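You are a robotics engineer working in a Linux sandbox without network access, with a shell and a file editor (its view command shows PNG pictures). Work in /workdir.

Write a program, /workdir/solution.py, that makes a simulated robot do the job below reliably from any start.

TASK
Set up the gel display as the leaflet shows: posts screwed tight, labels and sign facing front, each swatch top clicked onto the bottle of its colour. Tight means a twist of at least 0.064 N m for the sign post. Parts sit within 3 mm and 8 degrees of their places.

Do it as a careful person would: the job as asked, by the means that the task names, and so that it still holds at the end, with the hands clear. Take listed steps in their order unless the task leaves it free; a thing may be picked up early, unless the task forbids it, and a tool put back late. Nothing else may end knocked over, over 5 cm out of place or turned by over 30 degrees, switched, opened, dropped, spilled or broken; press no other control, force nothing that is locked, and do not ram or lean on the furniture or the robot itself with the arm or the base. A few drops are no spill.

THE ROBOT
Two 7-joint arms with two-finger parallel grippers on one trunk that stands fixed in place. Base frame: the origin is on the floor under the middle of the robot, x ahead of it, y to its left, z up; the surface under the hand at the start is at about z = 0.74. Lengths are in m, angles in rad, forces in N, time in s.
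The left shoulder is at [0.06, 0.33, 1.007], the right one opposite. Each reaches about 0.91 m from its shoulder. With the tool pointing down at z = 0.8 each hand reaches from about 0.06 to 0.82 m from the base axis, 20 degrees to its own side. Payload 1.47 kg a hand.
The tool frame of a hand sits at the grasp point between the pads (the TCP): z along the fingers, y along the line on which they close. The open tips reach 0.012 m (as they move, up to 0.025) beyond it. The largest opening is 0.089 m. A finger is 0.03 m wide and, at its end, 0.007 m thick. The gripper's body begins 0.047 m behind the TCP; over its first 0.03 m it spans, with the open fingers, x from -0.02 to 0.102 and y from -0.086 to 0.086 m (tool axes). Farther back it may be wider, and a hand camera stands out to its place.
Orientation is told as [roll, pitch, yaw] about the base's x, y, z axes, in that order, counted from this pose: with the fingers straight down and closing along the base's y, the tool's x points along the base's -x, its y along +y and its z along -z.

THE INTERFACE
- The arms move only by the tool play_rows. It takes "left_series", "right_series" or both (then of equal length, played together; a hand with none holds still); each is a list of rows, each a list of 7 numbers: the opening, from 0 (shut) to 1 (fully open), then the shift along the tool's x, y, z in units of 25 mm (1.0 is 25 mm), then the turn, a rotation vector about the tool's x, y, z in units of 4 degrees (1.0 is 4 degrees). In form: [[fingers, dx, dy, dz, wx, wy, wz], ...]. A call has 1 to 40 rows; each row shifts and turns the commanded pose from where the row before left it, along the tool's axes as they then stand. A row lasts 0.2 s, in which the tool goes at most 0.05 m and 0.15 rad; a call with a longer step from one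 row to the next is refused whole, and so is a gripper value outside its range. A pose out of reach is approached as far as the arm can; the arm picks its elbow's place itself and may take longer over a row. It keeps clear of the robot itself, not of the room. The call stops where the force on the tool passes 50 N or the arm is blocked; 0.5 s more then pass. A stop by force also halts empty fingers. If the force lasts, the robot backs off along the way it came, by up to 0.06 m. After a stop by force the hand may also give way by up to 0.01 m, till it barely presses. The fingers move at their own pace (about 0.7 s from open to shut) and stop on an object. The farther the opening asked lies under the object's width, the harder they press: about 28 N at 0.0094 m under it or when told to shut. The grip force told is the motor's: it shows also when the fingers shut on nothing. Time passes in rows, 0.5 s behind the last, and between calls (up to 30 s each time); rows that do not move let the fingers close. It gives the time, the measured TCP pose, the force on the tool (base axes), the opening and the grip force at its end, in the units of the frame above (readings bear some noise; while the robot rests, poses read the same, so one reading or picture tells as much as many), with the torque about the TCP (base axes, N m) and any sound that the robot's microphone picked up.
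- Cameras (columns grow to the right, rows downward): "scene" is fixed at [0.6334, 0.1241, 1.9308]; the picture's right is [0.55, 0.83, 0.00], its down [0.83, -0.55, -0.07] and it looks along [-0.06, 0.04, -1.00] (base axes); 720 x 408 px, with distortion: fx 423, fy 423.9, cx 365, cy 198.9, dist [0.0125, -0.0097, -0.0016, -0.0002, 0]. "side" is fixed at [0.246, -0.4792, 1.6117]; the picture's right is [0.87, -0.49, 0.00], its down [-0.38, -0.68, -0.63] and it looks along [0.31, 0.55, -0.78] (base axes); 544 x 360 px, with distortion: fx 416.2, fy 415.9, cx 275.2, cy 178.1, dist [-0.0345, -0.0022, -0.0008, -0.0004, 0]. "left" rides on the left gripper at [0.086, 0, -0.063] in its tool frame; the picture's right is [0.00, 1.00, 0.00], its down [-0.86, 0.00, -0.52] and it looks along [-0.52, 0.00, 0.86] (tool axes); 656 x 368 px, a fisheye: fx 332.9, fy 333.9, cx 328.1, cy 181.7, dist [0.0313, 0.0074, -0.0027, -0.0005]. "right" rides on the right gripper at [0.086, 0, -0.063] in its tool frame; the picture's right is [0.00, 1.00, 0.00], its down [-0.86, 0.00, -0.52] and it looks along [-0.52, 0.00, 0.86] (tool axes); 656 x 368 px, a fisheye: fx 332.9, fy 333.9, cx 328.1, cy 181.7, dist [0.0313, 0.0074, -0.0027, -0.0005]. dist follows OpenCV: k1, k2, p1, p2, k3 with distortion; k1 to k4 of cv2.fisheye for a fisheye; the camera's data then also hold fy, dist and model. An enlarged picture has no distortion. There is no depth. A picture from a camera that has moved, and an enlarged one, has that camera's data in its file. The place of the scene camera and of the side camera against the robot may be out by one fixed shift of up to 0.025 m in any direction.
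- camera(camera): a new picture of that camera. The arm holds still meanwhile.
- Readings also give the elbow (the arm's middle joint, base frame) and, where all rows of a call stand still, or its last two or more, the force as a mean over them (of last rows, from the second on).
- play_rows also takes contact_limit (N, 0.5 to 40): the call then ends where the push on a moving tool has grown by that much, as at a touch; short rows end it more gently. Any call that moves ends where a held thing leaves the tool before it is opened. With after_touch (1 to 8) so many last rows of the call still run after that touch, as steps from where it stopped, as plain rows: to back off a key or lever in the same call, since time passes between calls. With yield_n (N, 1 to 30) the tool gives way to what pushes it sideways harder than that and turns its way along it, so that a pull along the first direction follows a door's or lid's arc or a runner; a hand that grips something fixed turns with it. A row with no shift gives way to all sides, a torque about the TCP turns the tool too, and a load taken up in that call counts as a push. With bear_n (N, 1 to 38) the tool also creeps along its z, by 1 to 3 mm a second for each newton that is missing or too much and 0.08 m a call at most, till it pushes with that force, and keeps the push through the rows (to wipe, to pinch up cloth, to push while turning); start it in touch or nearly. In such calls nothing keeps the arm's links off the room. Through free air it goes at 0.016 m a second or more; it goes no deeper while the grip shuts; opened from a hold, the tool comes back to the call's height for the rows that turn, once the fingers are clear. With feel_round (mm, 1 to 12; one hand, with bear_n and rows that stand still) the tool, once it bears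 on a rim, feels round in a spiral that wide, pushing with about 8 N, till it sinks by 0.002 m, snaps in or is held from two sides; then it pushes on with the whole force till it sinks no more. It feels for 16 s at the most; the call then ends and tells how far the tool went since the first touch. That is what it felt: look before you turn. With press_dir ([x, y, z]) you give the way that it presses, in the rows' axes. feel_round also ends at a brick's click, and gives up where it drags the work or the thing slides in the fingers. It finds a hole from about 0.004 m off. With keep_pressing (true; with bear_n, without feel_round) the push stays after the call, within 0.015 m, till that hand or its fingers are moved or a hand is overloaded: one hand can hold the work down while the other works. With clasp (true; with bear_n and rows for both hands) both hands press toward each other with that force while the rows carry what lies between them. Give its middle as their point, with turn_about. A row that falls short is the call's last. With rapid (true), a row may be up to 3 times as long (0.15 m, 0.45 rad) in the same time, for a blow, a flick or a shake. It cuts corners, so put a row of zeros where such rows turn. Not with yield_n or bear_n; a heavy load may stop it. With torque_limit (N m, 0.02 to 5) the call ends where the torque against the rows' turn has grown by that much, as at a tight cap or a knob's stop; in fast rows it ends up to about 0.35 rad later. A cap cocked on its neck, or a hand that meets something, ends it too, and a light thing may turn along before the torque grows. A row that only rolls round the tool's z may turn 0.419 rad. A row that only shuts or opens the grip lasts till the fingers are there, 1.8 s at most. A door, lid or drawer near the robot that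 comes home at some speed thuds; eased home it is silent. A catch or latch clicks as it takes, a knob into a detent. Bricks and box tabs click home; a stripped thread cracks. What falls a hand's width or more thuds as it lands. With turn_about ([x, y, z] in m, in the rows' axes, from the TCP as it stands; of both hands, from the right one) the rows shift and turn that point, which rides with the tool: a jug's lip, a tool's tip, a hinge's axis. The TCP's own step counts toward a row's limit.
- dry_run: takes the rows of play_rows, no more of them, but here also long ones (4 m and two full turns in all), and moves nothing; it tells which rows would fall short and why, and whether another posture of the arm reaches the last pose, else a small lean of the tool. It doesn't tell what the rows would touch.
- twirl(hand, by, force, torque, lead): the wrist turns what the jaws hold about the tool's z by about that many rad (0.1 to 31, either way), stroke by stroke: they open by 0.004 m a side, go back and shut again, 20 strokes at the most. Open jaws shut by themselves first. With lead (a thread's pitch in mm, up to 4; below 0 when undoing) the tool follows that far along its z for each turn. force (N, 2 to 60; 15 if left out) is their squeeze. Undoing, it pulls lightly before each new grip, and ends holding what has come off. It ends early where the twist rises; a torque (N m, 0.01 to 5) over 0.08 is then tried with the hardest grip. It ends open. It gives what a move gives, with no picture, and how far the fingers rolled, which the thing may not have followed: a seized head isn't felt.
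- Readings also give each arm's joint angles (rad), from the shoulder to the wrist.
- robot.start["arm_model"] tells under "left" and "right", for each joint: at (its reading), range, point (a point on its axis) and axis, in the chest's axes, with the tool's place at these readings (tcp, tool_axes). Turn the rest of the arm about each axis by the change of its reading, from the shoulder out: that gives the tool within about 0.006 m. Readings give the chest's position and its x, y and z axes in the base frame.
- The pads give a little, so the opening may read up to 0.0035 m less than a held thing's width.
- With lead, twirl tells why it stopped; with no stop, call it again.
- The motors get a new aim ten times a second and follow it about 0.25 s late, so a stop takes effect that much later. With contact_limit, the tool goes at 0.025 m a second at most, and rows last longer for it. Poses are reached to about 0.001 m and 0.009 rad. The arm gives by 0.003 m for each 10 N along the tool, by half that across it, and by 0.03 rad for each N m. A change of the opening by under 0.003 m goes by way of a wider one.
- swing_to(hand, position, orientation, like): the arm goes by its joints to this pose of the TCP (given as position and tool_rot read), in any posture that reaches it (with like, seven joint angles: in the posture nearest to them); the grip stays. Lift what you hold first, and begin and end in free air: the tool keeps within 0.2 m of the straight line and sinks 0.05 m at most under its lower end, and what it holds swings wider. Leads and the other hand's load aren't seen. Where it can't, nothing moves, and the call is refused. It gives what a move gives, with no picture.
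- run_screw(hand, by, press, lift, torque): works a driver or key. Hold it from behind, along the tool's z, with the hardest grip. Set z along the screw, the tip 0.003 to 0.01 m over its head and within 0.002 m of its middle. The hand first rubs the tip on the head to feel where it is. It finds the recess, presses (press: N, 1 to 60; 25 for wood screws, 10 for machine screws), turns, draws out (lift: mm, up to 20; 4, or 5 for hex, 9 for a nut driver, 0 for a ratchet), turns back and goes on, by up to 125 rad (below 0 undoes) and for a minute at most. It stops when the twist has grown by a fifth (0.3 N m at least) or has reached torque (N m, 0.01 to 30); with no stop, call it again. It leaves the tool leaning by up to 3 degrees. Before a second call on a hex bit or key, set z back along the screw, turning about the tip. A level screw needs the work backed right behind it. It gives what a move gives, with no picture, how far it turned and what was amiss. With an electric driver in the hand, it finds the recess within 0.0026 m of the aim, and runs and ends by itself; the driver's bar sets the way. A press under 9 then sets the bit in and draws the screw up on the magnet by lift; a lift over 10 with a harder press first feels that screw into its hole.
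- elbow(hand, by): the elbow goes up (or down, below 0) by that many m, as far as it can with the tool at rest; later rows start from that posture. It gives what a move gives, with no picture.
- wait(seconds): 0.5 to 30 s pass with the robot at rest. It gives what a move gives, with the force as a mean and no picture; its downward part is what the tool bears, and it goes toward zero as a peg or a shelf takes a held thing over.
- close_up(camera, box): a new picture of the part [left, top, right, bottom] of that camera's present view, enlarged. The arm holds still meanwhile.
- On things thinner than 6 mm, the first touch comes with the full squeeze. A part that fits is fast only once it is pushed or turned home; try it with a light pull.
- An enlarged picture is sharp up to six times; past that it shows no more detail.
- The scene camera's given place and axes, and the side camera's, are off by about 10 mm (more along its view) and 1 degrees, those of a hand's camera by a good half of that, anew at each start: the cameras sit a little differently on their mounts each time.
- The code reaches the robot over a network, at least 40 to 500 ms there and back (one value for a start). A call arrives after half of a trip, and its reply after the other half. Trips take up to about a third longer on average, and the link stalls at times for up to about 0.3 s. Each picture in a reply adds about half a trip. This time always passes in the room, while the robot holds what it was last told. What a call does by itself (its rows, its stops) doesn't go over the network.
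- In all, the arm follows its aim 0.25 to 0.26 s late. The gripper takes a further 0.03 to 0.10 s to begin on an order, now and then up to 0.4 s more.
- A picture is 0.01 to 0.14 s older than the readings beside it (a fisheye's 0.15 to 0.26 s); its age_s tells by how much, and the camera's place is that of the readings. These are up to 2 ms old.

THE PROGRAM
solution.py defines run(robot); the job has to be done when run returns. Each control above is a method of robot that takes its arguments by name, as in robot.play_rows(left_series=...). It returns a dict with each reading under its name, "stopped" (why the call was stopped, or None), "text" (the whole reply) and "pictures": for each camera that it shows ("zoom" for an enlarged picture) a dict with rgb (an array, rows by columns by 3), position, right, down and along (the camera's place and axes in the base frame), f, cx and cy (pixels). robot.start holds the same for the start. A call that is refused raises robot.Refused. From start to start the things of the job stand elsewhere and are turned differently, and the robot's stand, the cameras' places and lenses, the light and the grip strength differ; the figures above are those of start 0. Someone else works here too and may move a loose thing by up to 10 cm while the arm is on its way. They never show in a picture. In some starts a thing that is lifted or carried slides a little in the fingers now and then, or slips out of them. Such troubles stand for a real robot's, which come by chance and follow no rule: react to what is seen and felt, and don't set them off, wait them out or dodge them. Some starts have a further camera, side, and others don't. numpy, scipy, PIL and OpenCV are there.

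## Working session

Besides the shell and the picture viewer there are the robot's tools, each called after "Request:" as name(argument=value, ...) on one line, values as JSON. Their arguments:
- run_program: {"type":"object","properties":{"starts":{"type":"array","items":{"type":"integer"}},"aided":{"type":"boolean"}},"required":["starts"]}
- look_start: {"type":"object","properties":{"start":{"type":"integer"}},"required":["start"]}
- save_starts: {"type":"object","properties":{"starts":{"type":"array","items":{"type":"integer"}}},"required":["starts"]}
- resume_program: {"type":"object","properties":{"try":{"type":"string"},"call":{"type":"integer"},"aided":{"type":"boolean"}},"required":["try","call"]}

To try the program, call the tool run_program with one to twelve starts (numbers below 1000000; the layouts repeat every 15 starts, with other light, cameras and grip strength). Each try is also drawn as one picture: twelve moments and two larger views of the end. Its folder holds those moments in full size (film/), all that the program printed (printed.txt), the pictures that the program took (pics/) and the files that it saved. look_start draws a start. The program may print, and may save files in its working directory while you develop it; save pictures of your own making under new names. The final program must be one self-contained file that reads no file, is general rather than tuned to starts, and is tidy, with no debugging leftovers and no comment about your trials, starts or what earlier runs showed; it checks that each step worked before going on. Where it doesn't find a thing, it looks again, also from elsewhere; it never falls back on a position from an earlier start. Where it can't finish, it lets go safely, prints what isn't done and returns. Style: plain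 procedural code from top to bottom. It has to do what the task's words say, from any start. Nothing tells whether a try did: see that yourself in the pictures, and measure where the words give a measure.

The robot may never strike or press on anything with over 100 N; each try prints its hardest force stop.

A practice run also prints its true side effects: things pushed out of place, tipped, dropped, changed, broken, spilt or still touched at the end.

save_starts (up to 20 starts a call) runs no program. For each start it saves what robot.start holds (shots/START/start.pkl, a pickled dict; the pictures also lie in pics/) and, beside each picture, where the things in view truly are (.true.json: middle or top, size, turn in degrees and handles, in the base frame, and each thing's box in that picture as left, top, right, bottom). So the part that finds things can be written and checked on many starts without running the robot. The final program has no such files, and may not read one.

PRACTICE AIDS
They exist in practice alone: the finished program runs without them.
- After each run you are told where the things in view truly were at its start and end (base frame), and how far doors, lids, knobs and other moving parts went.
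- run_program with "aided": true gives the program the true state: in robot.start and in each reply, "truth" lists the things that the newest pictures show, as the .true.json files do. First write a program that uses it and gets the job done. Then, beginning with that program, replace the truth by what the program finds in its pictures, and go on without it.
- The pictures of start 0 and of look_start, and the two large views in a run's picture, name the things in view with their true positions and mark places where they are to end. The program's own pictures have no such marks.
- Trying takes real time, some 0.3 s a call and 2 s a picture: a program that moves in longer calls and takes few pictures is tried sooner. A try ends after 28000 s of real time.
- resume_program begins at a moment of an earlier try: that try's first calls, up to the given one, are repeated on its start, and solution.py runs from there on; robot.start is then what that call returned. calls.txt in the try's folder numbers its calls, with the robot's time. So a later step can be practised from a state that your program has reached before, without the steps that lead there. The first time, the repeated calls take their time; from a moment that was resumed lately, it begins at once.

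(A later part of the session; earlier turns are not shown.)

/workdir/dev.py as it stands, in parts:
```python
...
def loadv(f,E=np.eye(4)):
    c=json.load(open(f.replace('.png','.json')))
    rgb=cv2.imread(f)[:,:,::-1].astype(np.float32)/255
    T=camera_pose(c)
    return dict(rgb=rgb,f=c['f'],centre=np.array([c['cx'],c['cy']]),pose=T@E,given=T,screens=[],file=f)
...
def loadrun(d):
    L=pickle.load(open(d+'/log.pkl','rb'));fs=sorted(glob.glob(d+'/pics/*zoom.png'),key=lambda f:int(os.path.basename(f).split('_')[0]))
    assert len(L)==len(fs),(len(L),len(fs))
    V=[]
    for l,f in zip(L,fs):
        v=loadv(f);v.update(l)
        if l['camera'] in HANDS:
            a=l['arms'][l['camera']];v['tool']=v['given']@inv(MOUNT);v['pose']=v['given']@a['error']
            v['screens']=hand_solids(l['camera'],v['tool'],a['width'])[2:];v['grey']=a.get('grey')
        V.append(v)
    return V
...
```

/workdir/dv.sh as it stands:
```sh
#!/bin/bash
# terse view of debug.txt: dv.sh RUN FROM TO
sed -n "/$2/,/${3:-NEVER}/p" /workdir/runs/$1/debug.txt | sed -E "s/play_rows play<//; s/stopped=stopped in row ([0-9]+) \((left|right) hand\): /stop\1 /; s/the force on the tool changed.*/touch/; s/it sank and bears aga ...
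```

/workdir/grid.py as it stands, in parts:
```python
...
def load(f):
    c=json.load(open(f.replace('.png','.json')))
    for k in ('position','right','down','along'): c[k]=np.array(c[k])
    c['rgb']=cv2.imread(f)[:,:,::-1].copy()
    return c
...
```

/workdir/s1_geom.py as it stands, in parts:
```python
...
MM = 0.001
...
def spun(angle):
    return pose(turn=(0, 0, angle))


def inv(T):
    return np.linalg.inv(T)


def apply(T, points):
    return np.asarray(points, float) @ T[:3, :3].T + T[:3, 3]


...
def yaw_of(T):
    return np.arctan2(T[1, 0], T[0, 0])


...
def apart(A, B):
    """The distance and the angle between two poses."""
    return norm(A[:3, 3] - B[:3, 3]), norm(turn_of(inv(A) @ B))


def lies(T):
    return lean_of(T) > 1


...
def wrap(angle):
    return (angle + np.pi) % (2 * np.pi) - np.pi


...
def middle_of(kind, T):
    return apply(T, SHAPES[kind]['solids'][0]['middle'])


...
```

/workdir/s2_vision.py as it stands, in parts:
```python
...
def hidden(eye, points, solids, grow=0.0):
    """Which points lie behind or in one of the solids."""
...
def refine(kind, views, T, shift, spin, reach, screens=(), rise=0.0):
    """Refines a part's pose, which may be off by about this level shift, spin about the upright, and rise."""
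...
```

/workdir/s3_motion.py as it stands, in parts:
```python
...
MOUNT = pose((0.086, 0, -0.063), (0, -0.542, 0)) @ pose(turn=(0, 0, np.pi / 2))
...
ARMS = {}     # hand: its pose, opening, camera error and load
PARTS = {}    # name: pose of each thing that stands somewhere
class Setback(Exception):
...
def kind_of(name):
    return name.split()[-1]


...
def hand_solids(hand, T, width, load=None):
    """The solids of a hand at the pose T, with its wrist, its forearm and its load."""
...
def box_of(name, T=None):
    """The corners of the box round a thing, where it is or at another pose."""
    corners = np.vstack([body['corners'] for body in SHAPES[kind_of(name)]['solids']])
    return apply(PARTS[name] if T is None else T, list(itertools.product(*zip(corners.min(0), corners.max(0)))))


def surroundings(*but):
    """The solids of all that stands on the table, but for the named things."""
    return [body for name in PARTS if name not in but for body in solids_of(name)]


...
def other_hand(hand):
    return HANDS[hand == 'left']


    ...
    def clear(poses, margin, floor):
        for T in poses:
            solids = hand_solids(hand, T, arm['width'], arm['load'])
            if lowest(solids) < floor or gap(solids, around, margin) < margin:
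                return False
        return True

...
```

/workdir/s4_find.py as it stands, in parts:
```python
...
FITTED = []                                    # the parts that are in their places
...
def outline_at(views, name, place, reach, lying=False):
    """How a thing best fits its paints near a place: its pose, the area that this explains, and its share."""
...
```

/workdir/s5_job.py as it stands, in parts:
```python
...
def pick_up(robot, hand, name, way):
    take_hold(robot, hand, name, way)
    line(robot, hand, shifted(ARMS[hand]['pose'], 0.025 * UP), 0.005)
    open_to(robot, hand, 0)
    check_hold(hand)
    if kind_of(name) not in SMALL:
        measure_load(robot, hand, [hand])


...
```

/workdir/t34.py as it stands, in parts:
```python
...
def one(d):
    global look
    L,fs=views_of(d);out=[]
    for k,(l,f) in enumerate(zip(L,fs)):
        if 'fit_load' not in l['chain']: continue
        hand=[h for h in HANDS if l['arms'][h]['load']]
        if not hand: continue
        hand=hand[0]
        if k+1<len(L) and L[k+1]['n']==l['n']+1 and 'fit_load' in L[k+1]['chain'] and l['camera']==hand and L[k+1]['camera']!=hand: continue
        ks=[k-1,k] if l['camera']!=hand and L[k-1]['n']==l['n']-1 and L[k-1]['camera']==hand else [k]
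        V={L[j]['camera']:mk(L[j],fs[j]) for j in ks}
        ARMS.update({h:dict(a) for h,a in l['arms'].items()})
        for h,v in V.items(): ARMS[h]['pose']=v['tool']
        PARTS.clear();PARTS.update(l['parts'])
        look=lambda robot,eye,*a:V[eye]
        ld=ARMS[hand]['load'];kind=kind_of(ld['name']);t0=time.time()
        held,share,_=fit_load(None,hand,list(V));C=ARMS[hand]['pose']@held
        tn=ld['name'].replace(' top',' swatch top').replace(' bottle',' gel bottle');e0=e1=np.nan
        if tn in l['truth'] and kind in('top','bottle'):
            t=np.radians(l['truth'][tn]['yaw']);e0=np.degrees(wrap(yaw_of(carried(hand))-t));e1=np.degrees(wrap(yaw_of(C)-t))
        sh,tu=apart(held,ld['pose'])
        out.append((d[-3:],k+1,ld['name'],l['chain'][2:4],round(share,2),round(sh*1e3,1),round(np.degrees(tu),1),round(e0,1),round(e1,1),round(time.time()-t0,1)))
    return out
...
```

View /workdir/pics/m.png

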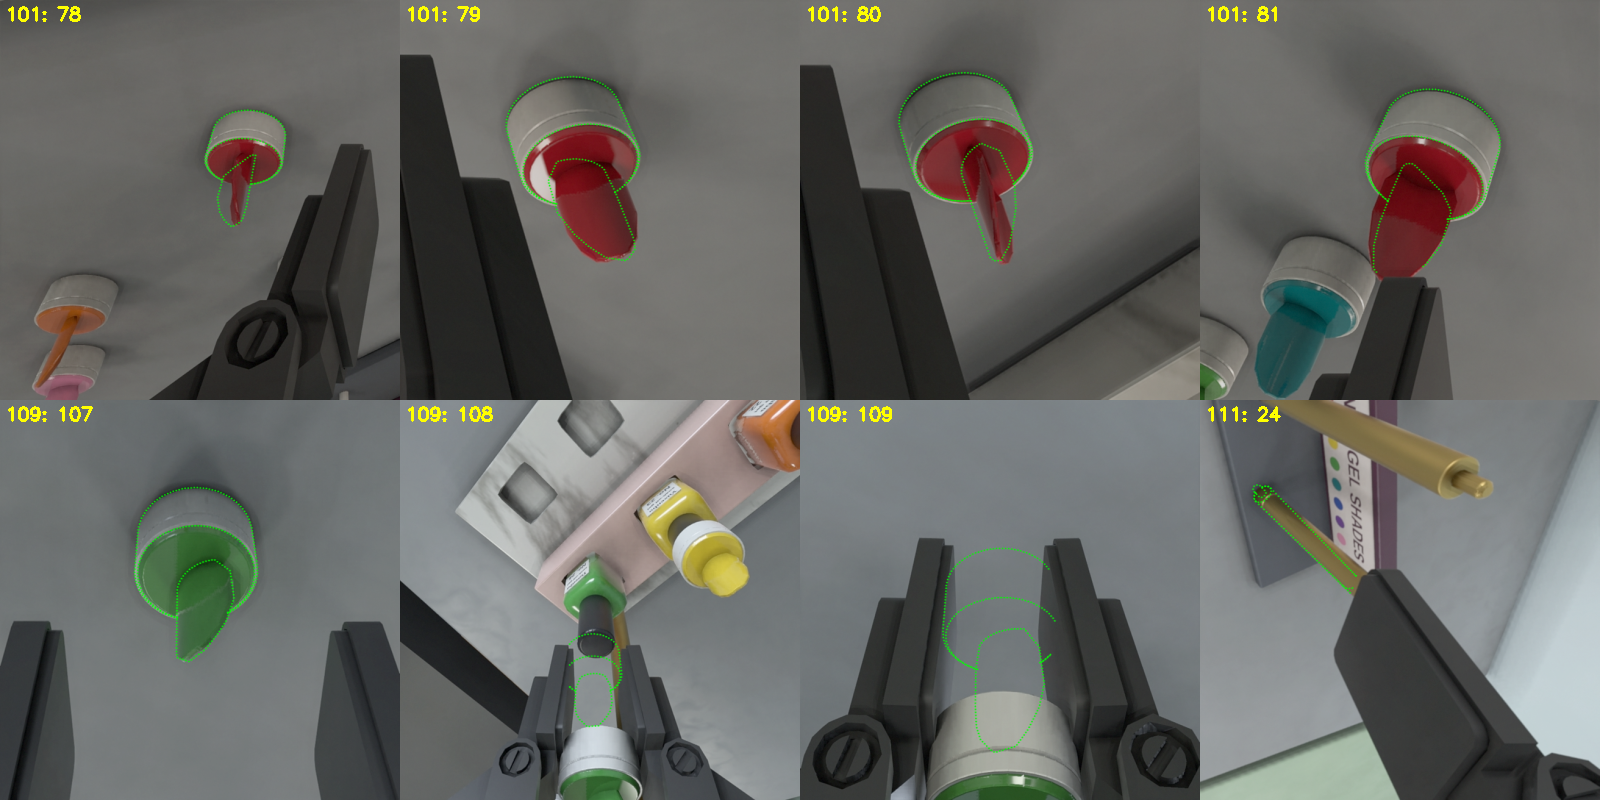

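```bash
cd /workdir && ./dv.sh 027_start104 'INSTALL green top' 'INSTALL teal bottle'; echo; ./dv.sh 027_start106 'INSTALL green top' 'INSTALL teal bottle'; echo;  ./dv.sh 027_start111 'INSTALL red top' 'INSTALL orange'; echo; ./dv.sh 027_start111 'INSTALL purple top' 'INSTALL pink'; grep "done green bottle" runs/027_start10[46]/debug.txt
```

```text
 327 1163.0 INSTALL green top
 330 1176.6 refine inspect top pic87 share 0.73 d [-0.6 0.5 0. ] 0.0
 332 1185.8 refine inspect top pic88 share 0.76 d [ 0.2 -0.2 0. ] 0.0
 332 1185.8 refine inspect top pic88 share 0.97 d [ 0. -0. 0.] 0.0
 332 1185.8 inspected green top (494.6 -94.6 740.0 y45.2 l0.0) 
 332 1185.8 close_on right green top cost 0 roll 1.54
 335 1197.8 refine close_on top pic89 share 0.94 d [ 0.8 -0.1 0. ] 1.9
 336 1201.7 close_on<take_hold cl5 z 0.7666 F [0.1, -0.2, 0.0] w 0.0397
 337 1203.4 width 0.0235 err [1.4 0.4 0.3] lag [-1. 3. 0.6] [-0.9 1.6 0.4]
 341 1216.0 load pic90 share 0.91 d [-0.1 -0. 0.2] 12.8 off 2.0 22.2 12.7
 341 1216.0 refine seat bottle pic90 share 0.99 d [-0.5 -0.4 0. ] 0.1
 343 1222.3 lower<seat cl3.0 z 0.8849 F [-0.5, 0.3, -0.5] w 0.0235 stop14 touch
 344 1224.4 press<seat {'bear_n': 10} z 0.8847 F [-2.7, -0.6, 9.6] w 0.0235
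 345 1226.5 press<seat {'bear_n': 1} z 0.8847 F [-0.8, 0.6, -0.1] w 0.0235
 348 1230.6 refine see_at_place top pic91 share 0.92 d [ 0.4 -0.4 0. ] 11.5
 348 1230.6 ADJUST green top
 348 1230.6 close_on right green top cost 0 roll -0.11
 351 1237.4 refine close_on top pic92 share 0.95 d [0.3 0. 0. ] 0.4
 352 1241.3 close_on<take_hold cl5 z 0.8839 F [-0.1, 0.4, 0.5] w 0.041
 353 1243.2 width 0.024 err [ 0. 2.3 -0.2] lag [-1. 0.9 -0.2] [ 0.5 -0.6 0.3]
 355 1247.0 press<adjust {'bear_n': 12} z 0.884 F [-1.1, -2.0, 10.7] w 0.024
 356 1249.0 press<adjust {'bear_n': 1} z 0.884 F [0.6, 0.9, -0.1] w 0.024
 359 1253.2 refine see_at_place top pic93 share 0.95 d [ 0.4 -0. 0. ] 5.8
 359 1253.2 done green top (378.1 -1.3 858.0 y-163.8 l0.0) 
 359 1253.2 INSTALL teal bottle

 348 1079.4 INSTALL green top
 351 1090.7 refine inspect top pic91 share 1.00 d [-0.2 -0.1 0. ] 0.0
 353 1096.4 refine inspect top pic92 share 0.87 d [-0.1 -0.3 0. ] 0.0
 353 1096.4 refine inspect top pic92 share 0.87 d [ 0. -0. 0.] 0.0
 353 1096.4 inspected green top (429.7 -290.4 740.0 y2.8 l0.0) 
 353 1096.4 close_on right green top cost 0 roll 1.89
 356 1107.3 refine close_on top pic93 share 0.93 d [-0.7 0.6 0. ] 1.4
 357 1110.5 close_on<take_hold cl5 z 0.7668 F [-0.2, -0.4, 0.1] w 0.0401
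 358 1112.0 width 0.0238 err [-1.5 -0.7 0.1] lag [ 1.2 -0.7 0.3] [2.1 0.6 0.3]
 363 1127.2 load pic94 share 0.86 d [-0.4 0.4 -0.4] 14.8 off 0.4 23.6 14.8
 363 1127.2 refine seat bottle pic94 share 0.99 d [0. 0.7 0. ] 0.0
 365 1132.7 lower<seat cl3.0 z 0.885 F [0.1, -1.4, 1.5] w 0.0238 stop14 touch
 366 1134.4 press<seat {'bear_n': 10} z 0.8848 F [-2.5, -3.1, 10.8] w 0.0238
 367 1136.2 press<seat {'bear_n': 1} z 0.885 F [-1.2, 0.1, 0.7] w 0.0238
 370 1139.7 refine see_at_place top pic95 share 0.91 d [0. 0. 0.] 12.7
 370 1139.7 ADJUST green top
 370 1139.7 close_on right green top cost 0 roll -0.04
 373 1145.7 refine close_on top pic96 share 0.94 d [-0.1 -0.6 0. ] 0.2
 374 1148.8 close_on<take_hold cl5 z 0.8845 F [0.0, -0.2, 0.4] w 0.0409
 375 1150.3 width 0.0238 err [-0.2 -0. 0.1] lag [-0.3 0.1 0.2] [-0.5 -0.3 0.1]
 377 1153.5 press<adjust {'bear_n': 12} z 0.8846 F [-2.9, -2.6, 12.3] w 0.0238
 378 1155.2 press<adjust {'bear_n': 1} z 0.8846 F [1.8, 0.3, 2.5] w 0.0238
 381 1159.0 refine see_at_place top pic97 share 0.93 d [-0.9 -1.8 0. ] 5.7
 381 1159.0 done green top (395.5 -20.0 858.0 y-157.0 l0.0) 
 381 1159.0 INSTALL teal bottle

 273 956.4 INSTALL red top
 277 975.8 refine inspect top pic84 share 0.67 d [-0.7 0.1 0. ] 0.0
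 279 981.5 refine inspect top pic85 share 0.68 d [ 0. -0.5 0. ] 0.0
 279 981.5 refine inspect top pic85 share 0.96 d [-0. 0. 0.] 0.0
 279 981.5 inspected red top (514.4 -248.3 740.0 y-85.6 l0.0) true (515 -249 740 y-85 l0)
 279 981.5 close_on right red top cost 0 roll 0.36
 282 992.2 refine close_on top pic86 share 0.95 d [0.2 0.2 0. ] 4.5
 283 995.8 close_on<take_hold cl5 z 0.7666 F [1.1, -0.1, -0.1] w 0.0396
 284 997.6 width 0.0234 err [ 0. -0.3 0. ] lag [-1. -0.5 0.3] [-1.2 -0.3 0.4]
 288 1008.9 load pic87 share 0.92 d [-0.1 -0.3 0.3] 4.9 off 1.3 22.0 5.1 true-fit [-1.4 -0.2 -0.6]
 288 1008.9 refine seat bottle pic87 share 0.99 d [-0.3 0.6 0. ] 0.0
 290 1014.4 lower<seat cl3.0 z 0.8849 F [-0.1, -0.8, 0.3] w 0.0234 stop14 touch
 291 1016.4 press<seat {'bear_n': 10} z 0.8851 F [-1.2, -1.3, 7.1] w 0.0234
 292 1018.4 press<seat {'bear_n': 1} z 0.8851 F [0.2, -0.2, 0.4] w 0.0234
 295 1022.4 refine see_at_place top pic88 share 0.89 d [-0.6 -0. 0. ] 3.7
 295 1022.4 done red top (399.2 -37.0 858.0 y20.3 l0.0) true (400 -38 858 y18 l0)
 295 1022.4 INSTALL orange top

 496 1592.8 INSTALL purple top
 499 1603.2 refine inspect top pic136 share 0.71 d [-0.4 -0.7 0. ] 0.0
 501 1609.5 refine inspect top pic137 share 0.68 d [ 0. -0.2 0. ] 0.0
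 501 1609.5 refine inspect top pic137 share 0.97 d [0. 0. 0.] 0.0
 501 1609.5 inspected purple top (580.7 -206.9 740.0 y-91.8 l0.0) 
 501 1609.5 close_on right purple top cost 0 roll 0.53
 504 1619.4 refine close_on top pic138 share 0.96 d [0.1 0. 0. ] 4.1
 505 1623.0 close_on<take_hold cl5 z 0.7657 F [0.1, 0.1, 0.4] w 0.0408
 506 1624.8 width 0.0234 err [ 1.1 0.4 -0.6] lag [-0.2 1.6 -0.8] [ 0.8 1. -0.2]
 509 1630.0 elbow travel<seat<fetch {'by': 0.3} z 0.792 F [-0.1, -0.7, -0.2] w 0.0234 [ 0.6 0.5 -0.4 2. 0.3 0.7 0.3]
 511 1637.4 load pic139 share 0.91 d [-0.2 -0.2 -0.4] 6.9 off 1.4 22.2 6.8
 511 1637.4 refine seat bottle pic139 share 0.99 d [0. 0.5 0. ] 0.0
 513 1643.0 lower<seat cl3.0 z 0.8419 F [0.1, -0.7, 0.0] w 0.0234 stop14 touch
 514 1645.0 press<seat {'bear_n': 10} z 0.8418 F [-1.8, -2.2, 9.3] w 0.0234
 515 1646.9 press<seat {'bear_n': 1} z 0.8416 F [0.6, 1.5, 0.5] w 0.0234
 518 1650.9 refine see_at_place top pic140 share 0.90 d [ 0.1 -0.5 0. ] 7.0
 518 1650.9 ADJUST purple top
 518 1650.9 close_on right purple top cost 0 roll -1.07
 521 1656.1 refine close_on top pic141 share 0.90 d [-0.1 -0.2 0. ] 1.8
 522 1659.8 close_on<take_hold cl5 z 0.8427 F [0.0, 0.6, 0.1] w 0.0409
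 523 1661.5 width 0.0236 err [1.3 1.4 0.3] lag [-0.6 -1.3 -0.7] [ 0.7 0. -0.7]
 525 1664.9 press<adjust {'bear_n': 12} z 0.8426 F [-3.8, -1.4, 13.0] w 0.0236
 526 1666.8 press<adjust {'bear_n': 1} z 0.8427 F [-1.0, 1.5, 2.4] w 0.0236
 529 1670.8 refine see_at_place top pic142 share 0.92 d [-0.1 -0.1 0. ] 3.8
 529 1670.8 done purple top (539.2 -45.8 816.0 y20.3 l0.0) 
 529 1670.8 INSTALL pink top
runs/027_start104/debug.txt: 259  959.6  done green bottle (378.3 -0.9 796.0 y-169.2 l0.0) true (378 -1 796 y-169 l0)
runs/027_start106/debug.txt: 283  912.0  done green bottle (396.5 -18.9 796.0 y-162.6 l0.0) true (396 -18 796 y-163 l0)
```

```bash
cd /workdir && export OMP_NUM_THREADS=1; cat > t37.py <<'EOF'
exec(open("dev.py").read())
R=[]
for d in sorted(glob.glob('runs/02[67]_start*')):
    L=pickle.load(open(d+'/log.pkl','rb'))
    for k,l in enumerate(L):
        if 'measure_load' not in l['chain'] or 'seat' not in l['chain']: continue
        a=l['arms'][l['camera']];ld=a['load']
        if not ld or kind_of(ld['name'])!='top': continue
        tn=ld['name'].replace(' top',' swatch top');D=np.degrees
        fit=[T for kk,T in l['fits'] if kk=='top']
        believed=a['pose']@ld['pose'];f=D(wrap(yaw_of(fit[0])-yaw_of(believed)))
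        eye=apply(inv(believed),(a['pose']@MOUNT)[:3,3]);b=D(np.arctan2(eye[0],-eye[1]))
        nx=L[k+1];af=[T for kk,T in nx['fits'] if kk=='top']
        P=l['parts']['plinth']
        after=D(wrap(yaw_of(af[0])-yaw_of(P))) if af and 'see_at_place' not in l['chain'] else np.nan
        t0=t1=t2=np.nan
        if tn in l['truth']:
            t0=D(wrap(np.radians(L[k-1]['truth'][tn]['yaw'])-yaw_of(L[k-1]['parts'][ld['name']]))) if ld['name'] in L[k-1]['parts'] else np.nan
            t1=D(wrap(np.radians(l['truth'][tn]['yaw'])-yaw_of(believed)));t2=D(wrap(np.radians(nx['truth'][tn]['yaw'])-yaw_of(P)))
        R.append((b,f"{d[5:8]}_{d[-3:]} {k+1:3d} {ld['name'][:6]:6s} bearing {b:5.0f} w {a['width']*1e3:.1f} fit {f:5.1f} seen-after {after:5.1f} | true table {t0:5.1f} hand {t1:5.1f} after {t2:5.1f}"))
for b,s in sorted(R,key=lambda r:abs(r[0])):
    if '027' in s[:3] or 'nan' not in s[-8:]: print(s)
EOF
python3 t37.py
```

```text
026_103  68 red to bearing    15 w 23.3 fit  -0.1 seen-after   1.3 | true table  -1.3 hand   1.1 after   1.1
027_109 155 blue t bearing   -15 w 23.5 fit   3.0 seen-after   3.1 | true table   nan hand   nan after   nan
027_104  90 green  bearing   -15 w 23.5 fit -12.8 seen-after  11.5 | true table   nan hand   nan after   nan
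027_109 160 purple bearing    15 w 23.5 fit   0.4 seen-after   0.5 | true table   nan hand   nan after   nan
027_108 101 green  bearing    15 w 23.7 fit   0.1 seen-after   0.2 | true table   nan hand   nan after   nan
027_104 164 purple bearing   -15 w 23.7 fit   1.9 seen-after   0.5 | true table   nan hand   nan after   nan
027_106  94 green  bearing   -15 w 23.8 fit -14.5 seen-after  12.7 | true table   nan hand   nan after   nan
027_111 134 blue t bearing    15 w 23.7 fit  -1.4 seen-after   1.3 | true table   nan hand   nan after   nan
027_104  75 red to bearing    30 w 23.6 fit   1.3 seen-after   2.1 | true table   0.5 hand   1.8 after   1.6
027_110 120 teal t bearing   -30 w 23.9 fit   1.4 seen-after   0.3 | true table   nan hand   nan after   nan
026_105  95 yellow bearing    30 w 24.2 fit  -0.0 seen-after  -0.5 | true table   2.1 hand  -2.6 after  -2.7
027_101  92 red to bearing    30 w 23.9 fit   0.2 seen-after   0.8 | true table  -0.0 hand  -0.3 after  -0.3
027_101 106 yellow bearing    30 w 24.0 fit   4.8 seen-after   2.5 | true table   1.6 hand   5.0 after   0.7
026_101  95 yellow bearing    30 w 24.1 fit   0.1 seen-after   2.5 | true table   1.9 hand   2.5 after   2.4
027_105  95 yellow bearing   -30 w 23.9 fit  -0.1 seen-after   0.2 | true table   2.0 hand   1.9 after   2.0
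026_101  81 red to bearing    30 w 24.0 fit   0.0 seen-after  -0.0 | true table  -1.7 hand  -0.7 after  -0.6
027_110 135 pink t bearing   -30 w 24.0 fit  -0.9 seen-after   0.3 | true table   nan hand   nan after   nan
027_109 120 green  bearing   -30 w 23.9 fit  -0.3 seen-after  -0.4 | true table   nan hand   nan after   nan
027_111 129 teal t bearing   -30 w 23.9 fit   1.7 seen-after  -0.1 | true table   nan hand   nan after   nan
027_105 138 purple bearing    45 w 23.6 fit  -2.4 seen-after   0.3 | true table   nan hand   nan after   nan
027_101 143 blue t bearing    45 w 23.8 fit  -2.9 seen-after   3.0 | true table   nan hand   nan after   nan
027_104 131 blue t bearing   -45 w 23.6 fit   1.6 seen-after   0.6 | true table   nan hand   nan after   nan
027_109 108 green  bearing   -45 w 23.4 fit -38.9 seen-after 151.7 | true table   nan hand   nan after   nan
027_101 138 teal t bearing   -45 w 23.2 fit   3.6 seen-after  -1.1 | true table   nan hand   nan after   nan
027_105 133 blue t bearing    45 w 23.4 fit  -0.9 seen-after   1.7 | true table   nan hand   nan after   nan
027_106 124 teal t bearing   -45 w 23.3 fit   0.7 seen-after  -0.5 | true table   nan hand   nan after   nan
027_101 111 green  bearing   -45 w 23.6 fit  -0.8 seen-after  -2.2 | true table   nan hand   nan after   nan
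027_104 169 pink t bearing    45 w 23.6 fit   0.0 seen-after   3.9 | true table   nan hand   nan after   nan
027_109 165 pink t bearing    45 w 23.8 fit  -3.0 seen-after   2.4 | true table   nan hand   nan after   nan
027_101 158 purple bearing    45 w 23.8 fit  -0.3 seen-after   3.4 | true table   nan hand   nan after   nan
027_106 129 blue t bearing   -45 w 23.6 fit   0.9 seen-after   0.0 | true table   nan hand   nan after   nan
027_110 125 blue t bearing    45 w 23.8 fit  -0.1 seen-after   1.8 | true table   nan hand   nan after   nan
027_106 134 purple bearing   -45 w 23.6 fit   1.7 seen-after  -0.4 | true table   nan hand   nan after   nan
027_110 130 purple bearing   -45 w 23.5 fit   1.0 seen-after  -0.6 | true table   nan hand   nan after   nan
027_110  92 green  bearing   -45 w 23.8 fit  -0.5 seen-after  -1.1 | true table   nan hand   nan after   nan
027_106  84 orange bearing   -60 w 24.1 fit  -0.3 seen-after   0.5 | true table   1.6 hand   0.7 after   0.7
026_103  78 yellow bearing   -60 w 24.1 fit  -0.0 seen-after   0.1 | true table   0.2 hand  -1.2 after  -0.9
026_104 112 red to bearing    60 w 24.1 fit  -0.0 seen-after   1.2 | true table   0.1 hand   0.5 after   0.4
026_106 132 orange bearing   -60 w 24.2 fit  -0.0 seen-after   0.4 | true table   1.6 hand   0.1 after   0.9
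026_101  86 orange bearing    75 w 23.5 fit   0.0 seen-after   0.8 | true table   3.4 hand   1.7 after   1.4
027_110  82 orange bearing   -75 w 23.6 fit  -0.8 seen-after  -1.4 | true table  -0.3 hand  -1.1 after  -1.1
027_101  97 orange bearing   105 w 23.7 fit   2.1 seen-after  -0.2 | true table   3.2 hand   1.4 after   1.7
027_105  90 orange bearing  -105 w 23.9 fit  -1.6 seen-after  -1.0 | true table   1.1 hand   0.2 after  -0.0
027_110  87 yellow bearing  -105 w 23.8 fit  -0.6 seen-after  -0.0 | true table   0.2 hand  -1.3 after  -1.1
027_111 102 green  bearing   120 w 23.9 fit   1.5 seen-after   0.3 | true table   nan hand   nan after   nan
027_106  79 red to bearing  -120 w 23.9 fit  -0.3 seen-after  -0.3 | true table  -1.2 hand  -1.1 after  -1.3
027_108  91 orange bearing   120 w 24.2 fit   0.1 seen-after  -1.7 | true table  -0.9 hand  -0.8 after  -1.5
026_105  90 orange bearing  -120 w 24.0 fit  -0.0 seen-after   2.4 | true table   0.5 hand   1.3 after   2.3
026_106 137 yellow bearing  -120 w 24.0 fit  -0.0 seen-after  -0.1 | true table  -0.3 hand  -0.3 after  -0.1
026_103  73 orange bearing  -120 w 23.9 fit  -0.0 seen-after  -1.3 | true table  -1.2 hand  -1.2 after  -0.9
027_109  93 red to bearing  -120 w 24.4 fit  -1.0 seen-after   0.4 | true table  -0.1 hand   0.2 after   0.4
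027_106  89 yellow bearing  -120 w 24.3 fit   0.1 seen-after  -0.1 | true table  -0.9 hand  -0.2 after  -0.3
026_100  81 red to bearing  -135 w 23.7 fit   0.0 seen-after   1.2 | true table  -0.6 hand   0.8 after   0.7
027_111 146 pink t bearing   135 w 23.6 fit  -0.4 seen-after  -1.9 | true table   nan hand   nan after   nan
026_100  91 yellow bearing  -135 w 23.4 fit   0.0 seen-after  -0.4 | true table  -1.9 hand  -1.2 after  -1.3
026_107  89 yellow bearing   135 w 23.5 fit   0.0 seen-after   2.9 | true table  -0.5 hand  -0.3 after  -0.1
027_104  85 yellow bearing  -135 w 23.7 fit   1.7 seen-after   0.3 | true table  -1.0 hand   0.7 after   0.6
027_110  77 red to bearing  -135 w 23.6 fit  -0.5 seen-after  -0.3 | true table  -0.3 hand  -1.2 after  -1.1
026_104 124 yellow bearing  -135 w 23.7 fit   0.0 seen-after  -0.6 | true table  -0.8 hand   0.1 after  -0.6
027_109 103 yellow bearing  -135 w 23.6 fit   2.9 seen-after   0.5 | true table   0.2 hand   2.4 after   2.4
027_108 141 pink t bearing   150 w 24.0 fit  -1.1 seen-after  -1.8 | true table   nan hand   nan after   nan
027_109 150 teal t bearing  -150 w 24.1 fit   0.6 seen-after  -0.5 | true table   nan hand   nan after   nan
027_104 126 teal t bearing  -150 w 23.9 fit   0.2 seen-after  -0.4 | true table   nan hand   nan after   nan
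027_105 128 teal t bearing  -150 w 24.0 fit   1.5 seen-after   0.3 | true table   nan hand   nan after   nan
027_108  96 yellow bearing   150 w 24.1 fit   1.1 seen-after   1.4 | true table   1.1 hand  -0.6 after   0.5
027_108 126 teal t bearing  -150 w 23.7 fit  -0.1 seen-after   0.7 | true table   nan hand   nan after   nan
027_109  98 orange bearing  -150 w 24.1 fit  -0.2 seen-after  -1.5 | true table  -0.2 hand   0.3 after   0.4
027_111  92 orange bearing   150 w 24.1 fit   1.0 seen-after  -0.9 | true table   0.6 hand  -1.0 after  -1.0
026_102  82 orange bearing   150 w 23.9 fit   0.1 seen-after   1.4 | true table   2.0 hand   0.3 after   0.3
026_107  84 orange bearing   150 w 24.4 fit   0.0 seen-after   0.1 | true table   1.9 hand   0.7 after  -0.1
027_101 163 pink t bearing   150 w 24.3 fit  -1.8 seen-after   1.1 | true table   nan hand   nan after   nan
026_102  77 red to bearing   165 w 23.3 fit  -0.0 seen-after   2.1 | true table   0.5 hand  -1.5 after  -1.7
026_102  87 yellow bearing   165 w 23.8 fit   0.0 seen-after   2.4 | true table   0.9 hand  -0.6 after  -0.7
026_106 127 red to bearing   165 w 23.5 fit  -0.1 seen-after   1.8 | true table   2.4 hand  -0.3 after  -1.1
027_105 100 green  bearing  -165 w 23.6 fit  -1.4 seen-after  -2.6 | true table   nan hand   nan after   nan
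027_108  86 red to bearing   165 w 23.5 fit   3.0 seen-after   1.4 | true table  -0.7 hand  -2.6 after  -2.5
027_108 131 blue t bearing  -165 w 23.9 fit  -3.0 seen-after  -1.6 | true table   nan hand   nan after   nan
027_111  87 red to bearing   165 w 23.4 fit   4.9 seen-after  -3.7 | true table   0.6 hand  -1.2 after  -6.0
027_111  97 yellow bearing  -165 w 23.4 fit  -1.5 seen-after  -2.0 | true table  -1.9 hand  -1.0 after  -1.0
027_111 139 purple bearing   165 w 23.4 fit   6.8 seen-after  -7.0 | true table   nan hand   nan after   nan
026_100  86 orange bearing  -165 w 23.5 fit   0.0 seen-after  -0.0 | true table  -0.8 hand   1.9 after   2.7
027_105 143 pink t bearing  -165 w 23.7 fit   0.4 seen-after   0.2 | true table   nan hand   nan after   nan
027_106 139 pink t bearing  -165 w 23.5 fit  -0.5 seen-after  -2.1 | true table   nan hand   nan after   nan
027_108 136 purple bearing  -165 w 23.6 fit  -1.7 seen-after  -0.9 | true table   nan hand   nan after   nan
026_104 117 orange bearing   180 w 23.5 fit   0.0 seen-after  12.6 | true table   1.5 hand  11.4 after  10.4
026_105  81 red to bearing   180 w 23.5 fit  -0.1 seen-after -16.0 | true table  -0.8 hand -15.1 after -14.7
026_107  75 red to bearing   180 w 23.5 fit  -0.0 seen-after -13.7 | true table   0.4 hand -13.1 after -13.1
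027_104  80 orange bearing   180 w 24.2 fit  -0.9 seen-after   0.6 | true table   0.8 hand   0.5 after   0.6
027_105  85 red to bearing   180 w 24.2 fit  -0.1 seen-after  -1.3 | true table  -0.9 hand  -1.3 after  -2.0
```

```bash
cd /workdir && export OMP_NUM_THREADS=1; cat > t38.py <<'EOF'
exec(open("dev.py").read())
R=[]
for d in sorted(glob.glob('runs/02[1-7]_start*')):
    if not os.path.exists(d+'/log.pkl'): continue
    L=pickle.load(open(d+'/log.pkl','rb'))
    for k,l in enumerate(L):
        if 'measure_load' not in l['chain'] or 'seat' not in l['chain'] or 'close_on' not in L[k-1]['chain']: continue
        a=l['arms'][l['camera']];ld=a['load']
        if not ld or kind_of(ld['name']) not in ('bottle','top'): continue
        kind=kind_of(ld['name'])
        tn=ld['name'].replace(' bottle',' gel bottle').replace(' top',' swatch top');D=np.degrees
        fit=[T for kk,T in l['fits'] if kk==kind]
        if not fit: continue
        believed=a['pose']@ld['pose'];f=D(wrap(yaw_of(fit[0])-yaw_of(believed)))
        y=inv(ld['pose'])[:3,1];b=D(np.arctan2(y[1],y[0]))
        t1=D(wrap(np.radians(l['truth'][tn]['yaw'])-yaw_of(believed))) if tn in l['truth'] else np.nan
        R.append((kind,round(b/7.5)*7.5%180,a['width']*1e3,t1,f if '027' in d else np.nan))
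for kind in ('bottle','top'):
  for b in sorted({r[1] for r in R if r[0]==kind}):
    A=np.array([r[2:] for r in R if r[0]==kind and r[1]==b]);t=A[:,1][A[:,1]==A[:,1]]
    print(kind,b,len(A),'w',np.median(A[:,0]).round(1),A[:,0].min().round(1),A[:,0].max().round(1),'true rms',np.sqrt((t**2).mean()).round(1) if len(t) else '',np.sort(abs(t))[-4:].round(1))
EOF
python3 t38.py
```

```text
bottle 0.0 33 w 18.0 17.5 18.3 true rms 1.8 [1.2 3.9 6.3 7.1]
bottle 15.0 29 w 17.6 17.2 17.9 true rms 1.3 [2.6 2.6 3.2 3.6]
bottle 30.0 39 w 17.7 17.3 18.2 true rms 1.5 [3.  3.2 3.6 3.7]
bottle 45.0 26 w 18.0 17.7 18.2 true rms 2.6 [ 1.4  5.4  5.7 10.5]
bottle 60.0 6 w 17.7 17.7 17.9 true rms 0.5 [0.3 0.5 0.6 0.8]
bottle 75.0 1 w 18.2 18.2 18.2 true rms 1.2 [1.2]
bottle 90.0 8 w 18.0 17.8 18.2 true rms 0.2 [0.2 0.3 0.3 0.4]
bottle 105.0 2 w 17.6 17.5 17.6 true rms 0.2 [0.1 0.2]
bottle 120.0 3 w 17.6 17.2 17.7 true rms 1.6 [0.3 0.3 2.7]
bottle 135.0 36 w 18.0 17.7 18.4 true rms 1.5 [2.1 2.4 4.1 6.8]
bottle 150.0 48 w 17.6 17.3 18.0 true rms 1.4 [3.2 3.4 3.5 4.1]
bottle 165.0 23 w 17.6 17.3 18.1 true rms 0.9 [0.8 1.1 2.  3.1]
top 0.0 17 w 24.1 23.5 24.3 true rms 7.2 [ 6.6 11.4 13.1 15.1]
top 15.0 32 w 23.6 23.2 24.1 true rms 1.4 [1.  1.1 1.9 1.9]
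top 30.0 34 w 24.0 22.9 24.2 true rms 2.2 [2.3 2.5 2.6 5. ]
top 45.0 29 w 23.7 23.1 23.9 true rms 1.3 [1.2 1.2 2.1 2.4]
top 60.0 11 w 24.0 23.8 24.4 true rms 0.7 [1.  1.1 1.2 1.3]
top 75.0 6 w 23.6 23.5 23.9 true rms 1.1 [1.  1.3 1.3 1.7]
top 105.0 4 w 23.6 23.1 23.7 true rms 1.0 [0.2 1.  1.1 1.4]
top 120.0 13 w 24.0 23.9 24.2 true rms 0.9 [0.8 1.1 1.2 1.6]
top 135.0 28 w 23.6 23.2 24.1 true rms 0.3 [0.3]
top 150.0 32 w 24.0 23.7 24.4 true rms 1.5 [1.8 1.8 1.9 3.6]
top 165.0 39 w 23.6 23.3 23.8 true rms 1.3 [1.5 1.8 2.6 3.1]
```

```bash
cd /workdir && export OMP_NUM_THREADS=1; cat >> dev.py <<'EOF'

def logged(d,ks):
    """hand views of a run, with PARTS and ARMS as at the first"""
    d='/workdir/runs/'+d;L=pickle.load(open(d+'/log.pkl','rb'));fs=sorted(glob.glob(d+'/pics/*zoom.png'),key=lambda f:int(os.path.basename(f).split('_')[0]));V=[]
    for k in ks:
        l=L[k-1];v=loadv(fs[k-1]);h=l['camera'];a=l['arms'][h];tool=v['given']@inv(MOUNT);v['pose']=v['given']@a['error'];o=l['arms'][other_hand(h)]
        v['screens']=hand_solids(h,tool,a['width'])[2:]+hand_solids(other_hand(h),o['pose'],o['width']);v.update(tool=tool,grey=a['grey'],log=l);V.append(v)
    l=L[ks[0]-1];PARTS.clear();PARTS.update(l['parts']);FITTED[:]=l['fitted'];ARMS.update(l['arms']);return V
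EOF
python3 - <<'EOF'
exec(open("dev.py").read())
V=logged('027_start101',[78,79,80,81]);T=V[-1]['log']['fits'][-1][1];sc=surroundings('red top')
for n in (2,3,4):
    fits=[refine('top', V[:n], T @ spun(turn), MM, 0.3, 2 * MM, sc) for turn in np.arange(10) * np.pi / 5]
    print(n,[(round(np.degrees(yaw_of(t))),round(s,2)) for t,s in fits])
V=logged('027_start111',[24]);n='first post';p=middle_of('post',PARTS[n])
print(PARTS[n][:3,3],[outline_at(V,n,p,.025,ly)[1:] for ly in (0,1)])
print(hidden(V[0]['pose'][:3,3],box_of(n),V[0]['screens']), V[0]['log']['arms']['right']['width'])
EOF
```

```text
2 [(125, np.float64(0.84)), (132, np.float64(0.85)), (132, np.float64(0.85)), (168, np.float64(0.67)), (-86, np.float64(0.73)), (-69, np.float64(0.79)), (-60, np.float64(0.79)), (-53, np.float64(0.78)), (-18, np.float64(0.71)), (76, np.float64(0.67))]
3 [(128, np.float64(0.86)), (127, np.float64(0.86)), (127, np.float64(0.86)), (170, np.float64(0.65)), (-81, np.float64(0.78)), (-72, np.float64(0.8)), (-68, np.float64(0.8)), (-51, np.float64(0.76)), (-21, np.float64(0.71)), (75, np.float64(0.66))]
4 [(125, np.float64(0.84)), (128, np.float64(0.86)), (127, np.float64(0.85)), (164, np.float64(0.68)), (-80, np.float64(0.76)), (-72, np.float64(0.8)), (-64, np.float64(0.77)), (-52, np.float64(0.75)), (-20, np.float64(0.71)), (79, np.float64(0.67))]
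[ 0.779 -0.248  0.75 ] [(0.000968, np.float64(0.20417633410672853)), (0.0017439999999999999, np.float64(0.7330811265237495))]
[False  True False  True False  True False False] 0.0886
```

```bash
cd /workdir && export OMP_NUM_THREADS=1; cat runs/02[67]_start*/debug.txt | grep " elbow " | sed -E 's/.*\[ *([-0-9. ]+)\]$/\1/' | awk '{v=$3<0?-$3:$3; h[int(v*5)]++} END{for(i=0;i<16;i++) printf "%.1f:%d ", i/5, h[i]; print ""}'
cat > t39.py <<'EOF'
exec(open("dev.py").read())
from multiprocessing import Pool
def one(d):
    L=pickle.load(open(d+'/log.pkl','rb'));out=[]
    for k,l in enumerate(L):
        if 'inspect' in l['chain'] and l['fits'] and l['fits'][0][0]=='top' and 'inspect' not in L[k-1]['chain'] and 'inspect' in L[k+1]['chain']:
            e=k
            while 'inspect' in L[e+1]['chain']: e+=1
            if L[e+1]['camera']=='scene' or not L[k+1]['fits']: continue
            F=L[e]['fits'][-1][1];T=L[k+1]['fits'][0][1]
            if lies(F): continue
            V=logged(d[5:],[k+1,k+2]);n=min((m for m in PARTS if kind_of(m)=='top'),key=lambda m:apart(PARTS[m],F)[0])
            fits=[refine('top', V, T @ spun(turn), MM, 0.3, 2 * MM, surroundings(n)) for turn in np.arange(10) * np.pi / 5]
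            best, share = max(fits, key=lambda fit: fit[1]);rival = max(o for t, o in fits if apart(t, best)[1] > 0.3)
            out.append((round(share-rival,3),round(np.degrees(apart(best,F)[1])),e-k+1,d[-12:],k+1,round(share,2)))
    return out
with Pool(2) as p: R=sorted(sum(p.map(one,sorted(glob.glob('runs/02[67]_start*'))),[]))
print(len(R));[print(*r) for r in R[:22]]
EOF
time python3 t39.py
```

```text
0.0:46 0.2:168 0.4:46 0.6:18 0.8:3 1.0:2 1.2:0 1.4:2 1.6:2 1.8:1 2.0:6 2.2:4 2.4:5 2.6:12 2.8:4 3.0:0 
145
0.052 1 3 026_start104 87 0.94
0.052 2 4 027_start104 121 0.87
0.059 1 3 027_start109 89 0.91
0.064 0 2 026_start101 78 0.88
0.078 0 2 026_start104 109 0.97
0.078 0 2 027_start101 89 0.93
0.081 0 2 027_start104 72 0.95
0.082 0 2 026_start104 154 0.95
0.088 0 2 026_start100 93 0.78
0.09 0 2 026_start100 88 0.8
0.092 0 2 027_start111 94 0.81
0.094 0 2 027_start109 157 0.88
0.101 0 2 026_start105 138 0.87
0.104 0 2 027_start109 152 0.92
0.106 0 2 027_start108 98 0.93
0.112 0 2 027_start101 160 0.82
0.114 0 2 026_start102 126 0.92
0.114 0 2 027_start104 82 0.87
0.115 0 2 026_start103 70 0.91
0.115 0 2 026_start105 87 0.91
0.115 0 2 027_start106 131 0.85
0.116 0 2 026_start104 159 0.96
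real	0m57.919s
user	1m52.492s
sys	0m0.585s
```

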